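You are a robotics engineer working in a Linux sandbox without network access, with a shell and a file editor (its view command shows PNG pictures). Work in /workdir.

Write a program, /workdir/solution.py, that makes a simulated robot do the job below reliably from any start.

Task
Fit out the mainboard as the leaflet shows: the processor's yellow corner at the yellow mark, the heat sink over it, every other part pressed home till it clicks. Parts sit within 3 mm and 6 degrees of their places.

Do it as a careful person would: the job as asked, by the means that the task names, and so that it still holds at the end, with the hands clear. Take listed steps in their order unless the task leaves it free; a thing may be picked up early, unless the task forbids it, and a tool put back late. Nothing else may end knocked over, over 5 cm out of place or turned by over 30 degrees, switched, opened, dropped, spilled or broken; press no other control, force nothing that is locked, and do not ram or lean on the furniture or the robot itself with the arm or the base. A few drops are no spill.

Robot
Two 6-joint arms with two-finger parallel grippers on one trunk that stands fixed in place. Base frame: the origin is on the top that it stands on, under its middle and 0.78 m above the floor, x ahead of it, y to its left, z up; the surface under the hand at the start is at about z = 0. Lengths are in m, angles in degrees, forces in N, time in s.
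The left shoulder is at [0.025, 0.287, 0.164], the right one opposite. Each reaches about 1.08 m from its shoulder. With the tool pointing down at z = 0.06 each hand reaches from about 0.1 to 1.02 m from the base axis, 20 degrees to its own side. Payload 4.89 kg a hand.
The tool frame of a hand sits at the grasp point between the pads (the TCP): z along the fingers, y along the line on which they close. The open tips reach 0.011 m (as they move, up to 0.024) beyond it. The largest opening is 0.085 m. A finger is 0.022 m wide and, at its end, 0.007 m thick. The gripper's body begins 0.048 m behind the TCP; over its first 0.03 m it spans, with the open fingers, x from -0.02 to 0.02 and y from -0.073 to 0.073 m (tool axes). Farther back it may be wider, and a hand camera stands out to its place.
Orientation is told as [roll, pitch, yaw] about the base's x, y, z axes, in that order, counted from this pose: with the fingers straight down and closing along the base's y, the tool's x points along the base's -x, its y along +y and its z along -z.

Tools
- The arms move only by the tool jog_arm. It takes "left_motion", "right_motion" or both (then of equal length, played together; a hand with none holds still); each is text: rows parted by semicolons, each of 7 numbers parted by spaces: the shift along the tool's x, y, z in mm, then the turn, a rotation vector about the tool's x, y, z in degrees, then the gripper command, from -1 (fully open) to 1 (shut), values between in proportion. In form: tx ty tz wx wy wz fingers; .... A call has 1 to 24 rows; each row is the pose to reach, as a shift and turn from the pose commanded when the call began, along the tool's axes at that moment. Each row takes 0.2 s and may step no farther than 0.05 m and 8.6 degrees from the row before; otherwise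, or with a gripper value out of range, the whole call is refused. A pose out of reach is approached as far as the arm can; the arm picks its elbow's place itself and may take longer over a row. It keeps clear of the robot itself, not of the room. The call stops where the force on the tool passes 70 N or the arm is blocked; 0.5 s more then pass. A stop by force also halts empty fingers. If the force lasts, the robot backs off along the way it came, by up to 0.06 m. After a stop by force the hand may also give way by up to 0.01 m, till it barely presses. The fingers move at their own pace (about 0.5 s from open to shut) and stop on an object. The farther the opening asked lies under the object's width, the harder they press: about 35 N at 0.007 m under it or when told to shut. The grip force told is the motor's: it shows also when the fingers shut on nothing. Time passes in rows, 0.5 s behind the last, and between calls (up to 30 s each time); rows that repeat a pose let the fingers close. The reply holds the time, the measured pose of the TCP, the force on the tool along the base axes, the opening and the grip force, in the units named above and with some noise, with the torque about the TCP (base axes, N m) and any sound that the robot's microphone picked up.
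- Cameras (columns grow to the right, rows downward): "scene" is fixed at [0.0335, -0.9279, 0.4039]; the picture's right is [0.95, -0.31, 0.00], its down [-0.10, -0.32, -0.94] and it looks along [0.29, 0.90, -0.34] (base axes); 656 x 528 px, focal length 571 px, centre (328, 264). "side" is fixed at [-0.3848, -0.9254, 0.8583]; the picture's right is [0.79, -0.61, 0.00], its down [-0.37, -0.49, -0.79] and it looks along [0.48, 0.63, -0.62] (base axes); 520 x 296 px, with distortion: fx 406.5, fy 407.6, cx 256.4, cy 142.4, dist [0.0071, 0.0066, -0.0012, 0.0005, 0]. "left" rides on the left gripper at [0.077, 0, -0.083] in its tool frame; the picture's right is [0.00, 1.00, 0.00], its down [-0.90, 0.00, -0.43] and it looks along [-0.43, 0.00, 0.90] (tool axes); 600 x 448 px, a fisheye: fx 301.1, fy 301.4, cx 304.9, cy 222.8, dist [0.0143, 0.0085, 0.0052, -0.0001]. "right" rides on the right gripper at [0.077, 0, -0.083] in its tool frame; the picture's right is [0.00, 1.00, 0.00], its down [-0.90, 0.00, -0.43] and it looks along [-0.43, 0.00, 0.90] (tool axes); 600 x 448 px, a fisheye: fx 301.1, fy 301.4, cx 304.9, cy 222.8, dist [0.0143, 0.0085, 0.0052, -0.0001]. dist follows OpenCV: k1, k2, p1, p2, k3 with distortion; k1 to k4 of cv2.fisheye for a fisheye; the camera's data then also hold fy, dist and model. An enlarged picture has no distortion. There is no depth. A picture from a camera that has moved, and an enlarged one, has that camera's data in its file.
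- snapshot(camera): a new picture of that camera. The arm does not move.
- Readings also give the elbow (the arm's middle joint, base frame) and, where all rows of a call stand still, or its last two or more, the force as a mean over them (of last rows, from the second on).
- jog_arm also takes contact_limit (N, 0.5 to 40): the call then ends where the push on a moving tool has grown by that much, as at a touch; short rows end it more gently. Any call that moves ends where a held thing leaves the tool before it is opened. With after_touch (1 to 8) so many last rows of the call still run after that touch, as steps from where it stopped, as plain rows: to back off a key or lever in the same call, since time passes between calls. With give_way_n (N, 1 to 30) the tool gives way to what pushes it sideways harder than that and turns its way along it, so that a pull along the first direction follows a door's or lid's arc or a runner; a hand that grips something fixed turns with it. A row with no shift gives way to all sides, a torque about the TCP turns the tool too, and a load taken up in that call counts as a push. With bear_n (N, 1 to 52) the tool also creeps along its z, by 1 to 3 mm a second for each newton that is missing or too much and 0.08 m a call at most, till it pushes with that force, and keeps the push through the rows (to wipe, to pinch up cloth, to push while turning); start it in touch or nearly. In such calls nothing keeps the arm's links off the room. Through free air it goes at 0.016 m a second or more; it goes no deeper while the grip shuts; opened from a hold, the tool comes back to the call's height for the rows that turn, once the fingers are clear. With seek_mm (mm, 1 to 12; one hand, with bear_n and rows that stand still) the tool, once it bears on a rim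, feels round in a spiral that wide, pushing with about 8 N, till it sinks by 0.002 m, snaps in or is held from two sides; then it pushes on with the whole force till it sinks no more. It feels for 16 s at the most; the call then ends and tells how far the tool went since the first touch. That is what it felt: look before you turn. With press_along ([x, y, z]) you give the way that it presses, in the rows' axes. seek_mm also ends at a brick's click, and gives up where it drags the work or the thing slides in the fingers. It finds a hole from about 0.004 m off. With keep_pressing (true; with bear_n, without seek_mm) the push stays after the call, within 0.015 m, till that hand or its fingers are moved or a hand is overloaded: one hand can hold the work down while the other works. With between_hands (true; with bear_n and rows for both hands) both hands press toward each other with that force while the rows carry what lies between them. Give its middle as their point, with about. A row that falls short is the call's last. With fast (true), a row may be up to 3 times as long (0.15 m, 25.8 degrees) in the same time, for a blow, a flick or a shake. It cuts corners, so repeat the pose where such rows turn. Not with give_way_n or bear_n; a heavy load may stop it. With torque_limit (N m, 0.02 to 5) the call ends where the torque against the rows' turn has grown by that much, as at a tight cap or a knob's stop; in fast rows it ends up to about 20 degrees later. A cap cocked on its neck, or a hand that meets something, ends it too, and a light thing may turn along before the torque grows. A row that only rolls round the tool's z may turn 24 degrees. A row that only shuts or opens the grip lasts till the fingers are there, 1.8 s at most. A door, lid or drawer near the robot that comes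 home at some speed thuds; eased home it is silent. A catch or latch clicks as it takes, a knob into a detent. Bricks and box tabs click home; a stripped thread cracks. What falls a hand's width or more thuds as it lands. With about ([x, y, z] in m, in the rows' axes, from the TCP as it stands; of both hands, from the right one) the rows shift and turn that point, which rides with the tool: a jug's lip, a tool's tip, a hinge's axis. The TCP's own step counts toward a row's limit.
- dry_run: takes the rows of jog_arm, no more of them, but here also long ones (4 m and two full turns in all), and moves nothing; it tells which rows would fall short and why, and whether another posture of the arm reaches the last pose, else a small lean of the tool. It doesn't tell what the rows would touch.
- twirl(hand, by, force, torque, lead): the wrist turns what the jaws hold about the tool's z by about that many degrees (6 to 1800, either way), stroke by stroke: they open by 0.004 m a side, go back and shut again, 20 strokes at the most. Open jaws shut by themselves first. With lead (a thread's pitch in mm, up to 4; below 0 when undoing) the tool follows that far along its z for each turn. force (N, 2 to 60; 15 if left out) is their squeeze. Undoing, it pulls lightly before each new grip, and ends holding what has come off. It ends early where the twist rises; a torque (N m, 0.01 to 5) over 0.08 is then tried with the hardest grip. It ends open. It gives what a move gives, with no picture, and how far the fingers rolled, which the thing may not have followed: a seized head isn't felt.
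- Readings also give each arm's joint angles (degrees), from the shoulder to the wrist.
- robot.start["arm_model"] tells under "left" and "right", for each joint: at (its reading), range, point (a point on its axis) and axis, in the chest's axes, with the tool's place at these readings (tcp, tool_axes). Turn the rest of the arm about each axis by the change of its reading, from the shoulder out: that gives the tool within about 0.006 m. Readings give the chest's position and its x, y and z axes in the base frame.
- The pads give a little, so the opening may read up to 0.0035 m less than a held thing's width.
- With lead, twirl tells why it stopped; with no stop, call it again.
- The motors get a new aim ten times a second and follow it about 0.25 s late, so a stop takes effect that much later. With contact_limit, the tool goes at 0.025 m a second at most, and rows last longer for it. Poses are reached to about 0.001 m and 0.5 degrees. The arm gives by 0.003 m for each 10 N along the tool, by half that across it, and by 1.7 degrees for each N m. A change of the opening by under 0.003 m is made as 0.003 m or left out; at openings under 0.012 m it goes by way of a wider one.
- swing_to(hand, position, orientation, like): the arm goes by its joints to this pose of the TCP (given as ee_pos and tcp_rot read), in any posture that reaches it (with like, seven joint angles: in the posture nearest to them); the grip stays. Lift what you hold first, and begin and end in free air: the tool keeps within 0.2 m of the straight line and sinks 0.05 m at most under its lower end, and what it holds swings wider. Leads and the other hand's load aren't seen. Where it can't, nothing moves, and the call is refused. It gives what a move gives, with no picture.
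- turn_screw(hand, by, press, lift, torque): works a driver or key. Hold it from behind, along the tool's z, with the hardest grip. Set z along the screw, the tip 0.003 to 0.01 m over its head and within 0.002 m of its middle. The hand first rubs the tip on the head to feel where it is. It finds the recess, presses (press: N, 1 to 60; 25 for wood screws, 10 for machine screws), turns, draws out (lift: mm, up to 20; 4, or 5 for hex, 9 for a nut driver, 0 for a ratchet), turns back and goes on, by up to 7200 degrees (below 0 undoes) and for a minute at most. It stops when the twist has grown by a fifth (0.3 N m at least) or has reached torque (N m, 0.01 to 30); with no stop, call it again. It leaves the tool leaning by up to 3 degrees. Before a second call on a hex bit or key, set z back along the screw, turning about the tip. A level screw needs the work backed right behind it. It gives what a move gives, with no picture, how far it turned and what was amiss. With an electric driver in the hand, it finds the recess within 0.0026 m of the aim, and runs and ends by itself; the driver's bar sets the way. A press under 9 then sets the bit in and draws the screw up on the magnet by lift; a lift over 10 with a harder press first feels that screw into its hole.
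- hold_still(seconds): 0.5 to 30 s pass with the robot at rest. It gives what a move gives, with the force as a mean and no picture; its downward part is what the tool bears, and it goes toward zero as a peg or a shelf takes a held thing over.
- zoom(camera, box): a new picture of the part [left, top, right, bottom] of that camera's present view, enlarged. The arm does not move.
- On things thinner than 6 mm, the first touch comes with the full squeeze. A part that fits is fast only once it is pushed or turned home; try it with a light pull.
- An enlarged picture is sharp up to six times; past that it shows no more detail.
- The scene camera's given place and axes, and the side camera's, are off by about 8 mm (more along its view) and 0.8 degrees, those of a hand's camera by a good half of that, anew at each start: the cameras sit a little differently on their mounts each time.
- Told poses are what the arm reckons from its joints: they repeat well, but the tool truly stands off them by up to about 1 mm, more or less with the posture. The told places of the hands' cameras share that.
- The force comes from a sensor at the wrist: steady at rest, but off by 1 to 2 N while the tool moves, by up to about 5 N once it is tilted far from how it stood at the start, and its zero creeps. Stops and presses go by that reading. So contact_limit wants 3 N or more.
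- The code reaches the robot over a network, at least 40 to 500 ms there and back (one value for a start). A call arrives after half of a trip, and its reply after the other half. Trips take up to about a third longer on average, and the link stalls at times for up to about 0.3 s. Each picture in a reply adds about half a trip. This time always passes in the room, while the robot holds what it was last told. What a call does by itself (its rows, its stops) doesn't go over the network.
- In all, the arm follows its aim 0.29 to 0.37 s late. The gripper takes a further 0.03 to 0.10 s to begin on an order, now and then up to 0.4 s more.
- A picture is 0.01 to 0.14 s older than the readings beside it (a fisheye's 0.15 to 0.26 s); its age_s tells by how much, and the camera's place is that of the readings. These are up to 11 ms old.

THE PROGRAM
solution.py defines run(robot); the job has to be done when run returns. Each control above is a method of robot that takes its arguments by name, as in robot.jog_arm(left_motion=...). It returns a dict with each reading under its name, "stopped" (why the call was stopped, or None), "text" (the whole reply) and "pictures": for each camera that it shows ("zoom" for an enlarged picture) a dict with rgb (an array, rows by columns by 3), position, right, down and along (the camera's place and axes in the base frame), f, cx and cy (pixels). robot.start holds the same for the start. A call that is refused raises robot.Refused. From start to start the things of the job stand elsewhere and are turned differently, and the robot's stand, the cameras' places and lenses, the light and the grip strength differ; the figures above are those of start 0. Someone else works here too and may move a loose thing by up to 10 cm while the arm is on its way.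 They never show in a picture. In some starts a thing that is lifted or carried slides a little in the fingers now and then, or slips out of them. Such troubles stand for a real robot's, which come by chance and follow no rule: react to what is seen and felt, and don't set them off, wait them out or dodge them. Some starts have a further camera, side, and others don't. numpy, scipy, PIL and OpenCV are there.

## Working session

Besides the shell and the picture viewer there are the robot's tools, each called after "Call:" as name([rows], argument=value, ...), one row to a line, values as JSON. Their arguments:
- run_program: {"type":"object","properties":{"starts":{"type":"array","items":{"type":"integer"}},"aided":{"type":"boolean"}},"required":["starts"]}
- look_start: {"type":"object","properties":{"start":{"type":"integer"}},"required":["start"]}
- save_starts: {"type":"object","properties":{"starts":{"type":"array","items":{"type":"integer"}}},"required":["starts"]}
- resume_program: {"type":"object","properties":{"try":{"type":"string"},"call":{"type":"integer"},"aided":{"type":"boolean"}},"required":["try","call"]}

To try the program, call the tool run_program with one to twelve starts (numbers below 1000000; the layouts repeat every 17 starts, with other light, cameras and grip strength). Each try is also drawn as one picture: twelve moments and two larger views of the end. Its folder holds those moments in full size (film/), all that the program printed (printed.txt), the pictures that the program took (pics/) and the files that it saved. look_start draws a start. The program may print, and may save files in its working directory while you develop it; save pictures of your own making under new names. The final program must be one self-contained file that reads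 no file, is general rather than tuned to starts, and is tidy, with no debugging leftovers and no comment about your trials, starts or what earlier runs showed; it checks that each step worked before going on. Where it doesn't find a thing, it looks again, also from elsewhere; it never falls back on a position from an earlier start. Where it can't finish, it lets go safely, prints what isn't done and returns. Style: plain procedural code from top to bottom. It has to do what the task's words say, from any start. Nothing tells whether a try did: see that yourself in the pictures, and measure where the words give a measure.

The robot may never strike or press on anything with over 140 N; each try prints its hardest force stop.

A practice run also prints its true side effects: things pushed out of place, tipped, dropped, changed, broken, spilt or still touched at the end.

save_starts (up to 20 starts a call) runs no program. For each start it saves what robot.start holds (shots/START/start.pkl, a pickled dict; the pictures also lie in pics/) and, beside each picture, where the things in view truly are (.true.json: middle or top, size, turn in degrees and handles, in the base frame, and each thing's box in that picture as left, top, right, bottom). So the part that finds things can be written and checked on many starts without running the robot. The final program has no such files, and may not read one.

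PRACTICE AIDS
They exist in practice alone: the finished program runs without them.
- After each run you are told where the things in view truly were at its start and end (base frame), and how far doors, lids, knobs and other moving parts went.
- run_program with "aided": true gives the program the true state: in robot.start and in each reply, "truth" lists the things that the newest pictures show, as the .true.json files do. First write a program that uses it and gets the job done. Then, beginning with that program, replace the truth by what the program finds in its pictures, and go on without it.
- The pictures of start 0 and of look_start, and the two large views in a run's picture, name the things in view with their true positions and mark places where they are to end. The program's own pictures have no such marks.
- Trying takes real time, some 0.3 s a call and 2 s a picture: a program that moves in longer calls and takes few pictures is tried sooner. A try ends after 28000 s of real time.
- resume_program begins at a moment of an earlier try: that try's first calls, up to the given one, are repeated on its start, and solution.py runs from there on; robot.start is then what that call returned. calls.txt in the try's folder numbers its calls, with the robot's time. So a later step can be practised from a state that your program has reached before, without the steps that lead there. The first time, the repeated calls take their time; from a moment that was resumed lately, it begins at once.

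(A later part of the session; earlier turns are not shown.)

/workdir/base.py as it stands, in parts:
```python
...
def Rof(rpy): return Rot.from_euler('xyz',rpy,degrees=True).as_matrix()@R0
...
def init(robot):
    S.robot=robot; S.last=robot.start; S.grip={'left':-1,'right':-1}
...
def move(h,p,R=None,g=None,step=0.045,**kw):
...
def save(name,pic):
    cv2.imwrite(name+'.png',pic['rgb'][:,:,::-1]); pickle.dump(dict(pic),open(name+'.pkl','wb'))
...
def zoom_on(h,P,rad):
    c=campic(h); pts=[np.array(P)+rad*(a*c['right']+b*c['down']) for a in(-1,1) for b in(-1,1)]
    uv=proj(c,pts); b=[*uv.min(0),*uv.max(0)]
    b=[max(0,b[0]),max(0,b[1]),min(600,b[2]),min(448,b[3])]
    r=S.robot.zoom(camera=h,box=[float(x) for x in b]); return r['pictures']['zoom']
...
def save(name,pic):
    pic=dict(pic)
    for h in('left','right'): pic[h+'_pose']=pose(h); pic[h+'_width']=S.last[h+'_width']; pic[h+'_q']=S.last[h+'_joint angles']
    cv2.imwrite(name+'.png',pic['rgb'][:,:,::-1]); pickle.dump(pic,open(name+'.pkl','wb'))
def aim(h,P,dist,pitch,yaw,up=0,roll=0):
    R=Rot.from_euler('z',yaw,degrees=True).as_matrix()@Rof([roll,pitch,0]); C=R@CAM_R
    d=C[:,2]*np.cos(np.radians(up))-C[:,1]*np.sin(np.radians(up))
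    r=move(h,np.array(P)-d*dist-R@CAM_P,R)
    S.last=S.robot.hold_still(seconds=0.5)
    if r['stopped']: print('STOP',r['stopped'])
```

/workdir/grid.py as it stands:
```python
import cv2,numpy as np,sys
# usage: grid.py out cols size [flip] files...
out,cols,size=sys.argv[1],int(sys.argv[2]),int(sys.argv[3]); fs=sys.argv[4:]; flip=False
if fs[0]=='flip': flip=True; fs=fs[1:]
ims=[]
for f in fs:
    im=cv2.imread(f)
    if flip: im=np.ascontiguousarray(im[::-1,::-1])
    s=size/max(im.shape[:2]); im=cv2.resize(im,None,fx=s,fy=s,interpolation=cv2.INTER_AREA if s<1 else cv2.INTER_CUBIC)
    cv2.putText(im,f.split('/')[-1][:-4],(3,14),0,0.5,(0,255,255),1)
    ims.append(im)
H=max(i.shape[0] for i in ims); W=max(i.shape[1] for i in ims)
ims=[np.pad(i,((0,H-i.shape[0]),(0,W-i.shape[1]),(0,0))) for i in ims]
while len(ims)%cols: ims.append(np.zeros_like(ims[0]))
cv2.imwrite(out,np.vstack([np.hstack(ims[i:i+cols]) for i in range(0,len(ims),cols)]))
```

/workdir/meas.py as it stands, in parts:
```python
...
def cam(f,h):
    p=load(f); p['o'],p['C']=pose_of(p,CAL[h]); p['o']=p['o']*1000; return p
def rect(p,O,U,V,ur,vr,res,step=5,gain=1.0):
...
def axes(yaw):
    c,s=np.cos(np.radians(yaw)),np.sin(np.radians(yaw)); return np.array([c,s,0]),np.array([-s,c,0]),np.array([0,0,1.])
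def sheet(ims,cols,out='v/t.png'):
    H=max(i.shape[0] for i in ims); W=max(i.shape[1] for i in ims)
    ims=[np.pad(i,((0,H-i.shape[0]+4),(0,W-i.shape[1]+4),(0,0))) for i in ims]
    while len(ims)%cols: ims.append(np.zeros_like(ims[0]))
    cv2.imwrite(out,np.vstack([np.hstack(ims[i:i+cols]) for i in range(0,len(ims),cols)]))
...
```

View /workdir/v/t.png

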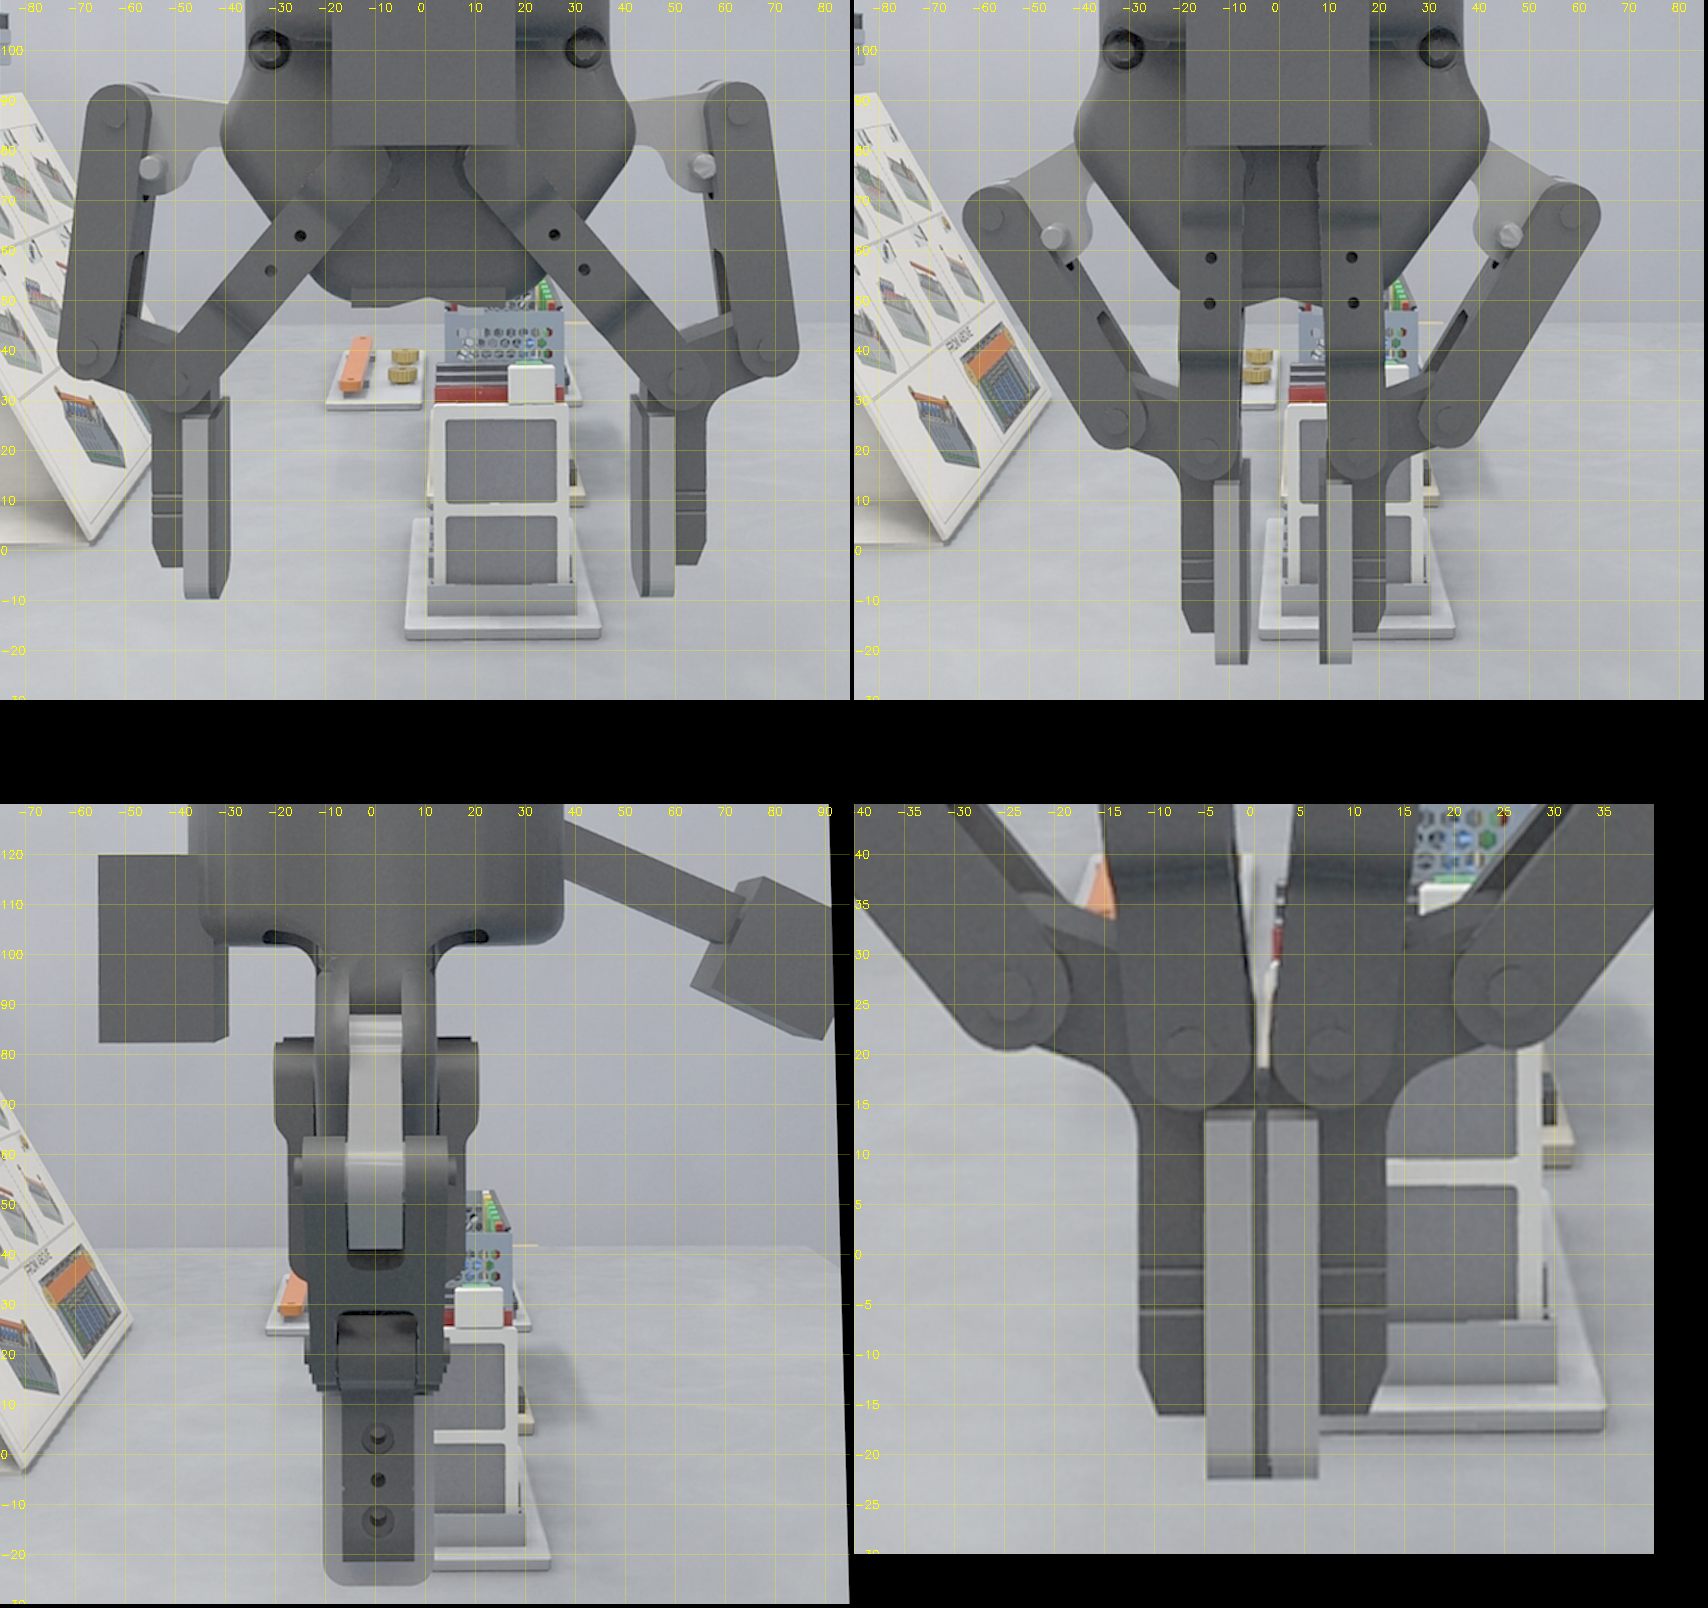

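```bash
cd /workdir; cat > e1.py <<'E'
def run(robot):
    init(robot)
    move('right',[0.4,-0.45,0.3],Rof([0,0,0]))
    h='left'
    seats=[('cpu',[.389,0.0,.015],.05),('reg',[.46,0.0,.015],.06),('memA',[.445,.075,.015],.03),('memB',[.325,.075,.015],.03),('memC',[.445,-.075,.015],.03),('memD',[.325,-.075,.015],.03),('slotA',[.27,.075,.015],.04),('slotB',[.295,0.0,.015],.03),('cell',[.255,-.025,.015],.025),('chip',[.285,-.07,.015],.045),('pin',[.35,.035,.015],.02)]
    for k,(pitch,yaw) in enumerate([(25,0),(-30,0),(-30,-90),(-15,70)]):
        for n,P,rad in seats:
            aim(h,P,0.22,pitch,yaw,3)
            save('%s%d'%(n,k),zoom_on(h,P,rad))
    for n,P,rad in [('hold',[.46,.27,.01],.07),('memE',[.275,.243,.026],.05),('memF',[.39,.243,.026],.05)]:
        for k,(pitch,yaw) in enumerate([(25,0),(-35,0),(-25,-90)]):
            aim(h,P,0.25,pitch,yaw,3)
            save('%s%d'%(n,k),zoom_on(h,P,rad))
E
cat base.py e1.py > solution.py
```

```text
(no output)
```

Call:
run_program(starts=[1])

```text
start 1: the program ran to its end; ended at 161 s after 160 calls; force stops 0; side effects: none; picture: runs/007_start1/film.png
truly, at the start (base frame, m): processor middle [0.28, -0.222, 0.017], turned -90.0 degrees; round heat sink middle [0.48, -0.25, 0.018], turned -84.0 degrees; chipset heat sink middle [0.149, -0.237, 0.009], turned 21.0 degrees; regulator heat sink middle [0.378, -0.187, 0.014], turned -28.0 degrees; regulator heat sink middle [0.361, -0.356, 0.015], turned -135.0 degrees; coin cell middle [0.28, -0.28, 0.017], turned -90.0 degrees; beeper middle [0.214, -0.201, 0.007], turned 176.0 degrees; red memory stick middle [0.333, 0.284, 0.026], turned -94.0 degrees; red memory stick middle [0.331, 0.257, 0.026], turned -94.0 degrees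; red memory stick middle [0.329, 0.23, 0.026], turned -94.0 degrees; red memory stick middle [0.327, 0.203, 0.026], turned -94.0 degrees; push pin middle [0.53, -0.039, 0.007], turned 118.0 degrees; push pin middle [0.531, 0.076, 0.007], turned -17.0 degrees; push pin middle [0.197, -0.07, 0.007], turned -100.0 degrees; push pin middle [0.374, -0.466, 0.007], turned 137.0 degrees; processor fan middle [0.554, -0.406, 0.008], turned 171.0 degrees
truly, at the end (base frame, m): processor middle [0.28, -0.222, 0.017], turned -90.0 degrees; round heat sink middle [0.48, -0.25, 0.018], turned -84.0 degrees; chipset heat sink middle [0.149, -0.237, 0.009], turned 21.0 degrees; regulator heat sink middle [0.378, -0.187, 0.014], turned -28.0 degrees; regulator heat sink middle [0.361, -0.356, 0.015], turned -135.0 degrees; coin cell middle [0.28, -0.28, 0.017], turned -90.0 degrees; beeper middle [0.214, -0.201, 0.007], turned 176.0 degrees; red memory stick middle [0.333, 0.284, 0.026], turned -94.0 degrees; red memory stick middle [0.331, 0.257, 0.026], turned -94.0 degrees; red memory stick middle [0.329, 0.23, 0.026], turned -94.0 degrees; red memory stick middle [0.327, 0.203, 0.026], turned -94.0 degrees; push pin middle [0.53, -0.039, 0.007], turned 118.0 degrees; push pin middle [0.531, 0.076, 0.007], turned -17.0 degrees; push pin middle [0.197, -0.07, 0.007], turned -100.0 degrees; push pin middle [0.374, -0.466, 0.007], turned 137.0 degrees; processor fan middle [0.554, -0.406, 0.008], turned 171.0 degrees
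```

```bash
cd /workdir; cat > sweep.py <<'E'
from meas import *
def sweep(ps,O,yaw,xr,yr,zs,res=0.1):
    X,Y,Z=axes(yaw); best=None
    cost=[]
    for z in zs:
        G=[]
        for p in ps:
            im=rect(p,np.array([O[0],O[1],z]),-Y,X,(-yr[1],-yr[0]),xr,res,0).astype('f4')
            g=np.log(im.mean(2)+15); g=cv2.GaussianBlur(g,(0,0),1)-cv2.GaussianBlur(g,(0,0),3); G.append(g)
        c=0
        for g in G[1:]:
            b=lambda a:cv2.GaussianBlur(a,(0,0),5)
            c=c+b(G[0]*g)/np.sqrt((b(G[0]**2)+1e-4)*(b(g*g)+1e-4))
        cost.append(c/(len(G)-1))
    cost=np.array(cost); return zs[cost.argmax(0)],cost.max(0)
E
python3 - <<'E'
from sweep import *
d='runs/007_start1/'
ps=[cam(d+'cpu%d.pkl'%k,'left') for k in range(4)]
# gold square corners
obs=[]
for p in ps:
    im=p['rgb'].astype(int); m=((im[...,0]-im[...,2])>45).astype('u1')
    n,l,st,c=cv2.connectedComponentsWithStats(m); i=1+st[1:,4].argmax()
    cs=max(cv2.findContours((l==i).astype('u1'),0,1)[0],key=len)[:,0]
    obs.append((p,cs))
for z in (15,15.5,16,16.5):
    out=[]
    for p,cs in obs:
        D=np.c_[(cs[:,0]+.5-p['cx'])/p['f'],(cs[:,1]+.5-p['cy'])/p['f'],np.ones(len(cs))]@p['C'].T
        P=p['o']+D*((z-p['o'][2])/D[:,2])[:,None]; r=cv2.minAreaRect(P[:,:2].astype('f4')); out.append(np.r_[r[0],r[1],r[2]].round(2))
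    print(z); print(np.array(out))
E
```

```text
15
[[ 3.9463e+02 -1.0000e-02  3.4420e+01  3.4440e+01  3.0000e-01]
 [ 3.9737e+02 -1.7000e-01  3.4780e+01  3.4660e+01  3.5000e-01]
 [ 3.9478e+02 -2.4100e+00  3.4390e+01  3.4490e+01  2.1000e-01]
 [ 3.9542e+02  1.5100e+00  3.4820e+01  3.4810e+01  4.0000e-01]]
15.5
[[ 3.9464e+02 -1.0000e-02  3.4340e+01  3.4360e+01  3.0000e-01]
 [ 3.9668e+02 -1.9000e-01  3.4650e+01  3.4530e+01  3.5000e-01]
 [ 3.9474e+02 -1.7500e+00  3.4260e+01  3.4360e+01  2.1000e-01]
 [ 3.9527e+02  1.1400e+00  3.4720e+01  3.4710e+01  4.0000e-01]]
16
[[ 3.9464e+02 -2.0000e-02  3.4260e+01  3.4280e+01  3.0000e-01]
 [ 3.9599e+02 -2.0000e-01  3.4520e+01  3.4400e+01  3.5000e-01]
 [ 3.9470e+02 -1.0900e+00  3.4130e+01  3.4230e+01  2.1000e-01]
 [ 3.9513e+02  7.8000e-01  3.4620e+01  3.4610e+01  4.0000e-01]]
16.5
[[ 3.9465e+02 -3.0000e-02  3.4180e+01  3.4200e+01  3.0000e-01]
 [ 3.9529e+02 -2.1000e-01  3.4380e+01  3.4260e+01  3.5000e-01]
 [ 3.9467e+02 -4.3000e-01  3.4000e+01  3.4100e+01  2.1000e-01]
 [ 3.9498e+02  4.1000e-01  3.4520e+01  3.4510e+01  4.0000e-01]]
```

```bash
cd /workdir; python3 - <<'E'
from meas import *
d='runs/007_start1/'
X,Y,Z=axes(0.3); O=np.array([394.7,-0.05,0])
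def top(n,z,xr,yr,res,step=5,gain=1.5):
    # picture: u = board y (right), v = -x?  use u=x, v=y
    return rect(cam(d+n+'.pkl','left'),O+Z*z,X,Y,xr,yr,res,step,gain)
ims=[top('cpu0',19,(-50,50),(-50,50),0.125),top('reg0',17,(40,90),(-55,55),0.125),
 top('chip0',17,(-150,-75),(-110,-35),0.1),top('cell0',17,(-160,-115),(-50,-5),0.06)]
sheet(ims,2)
E
d=runs/007_start1; python3 grid.py v/t2.png 4 450 flip $d/{cpu1,cpu2,reg1,reg2,memA1,memB1,memB2,slotA1,slotB2,cell1,chip1,pin1}.png
```

```text
(no output)
```

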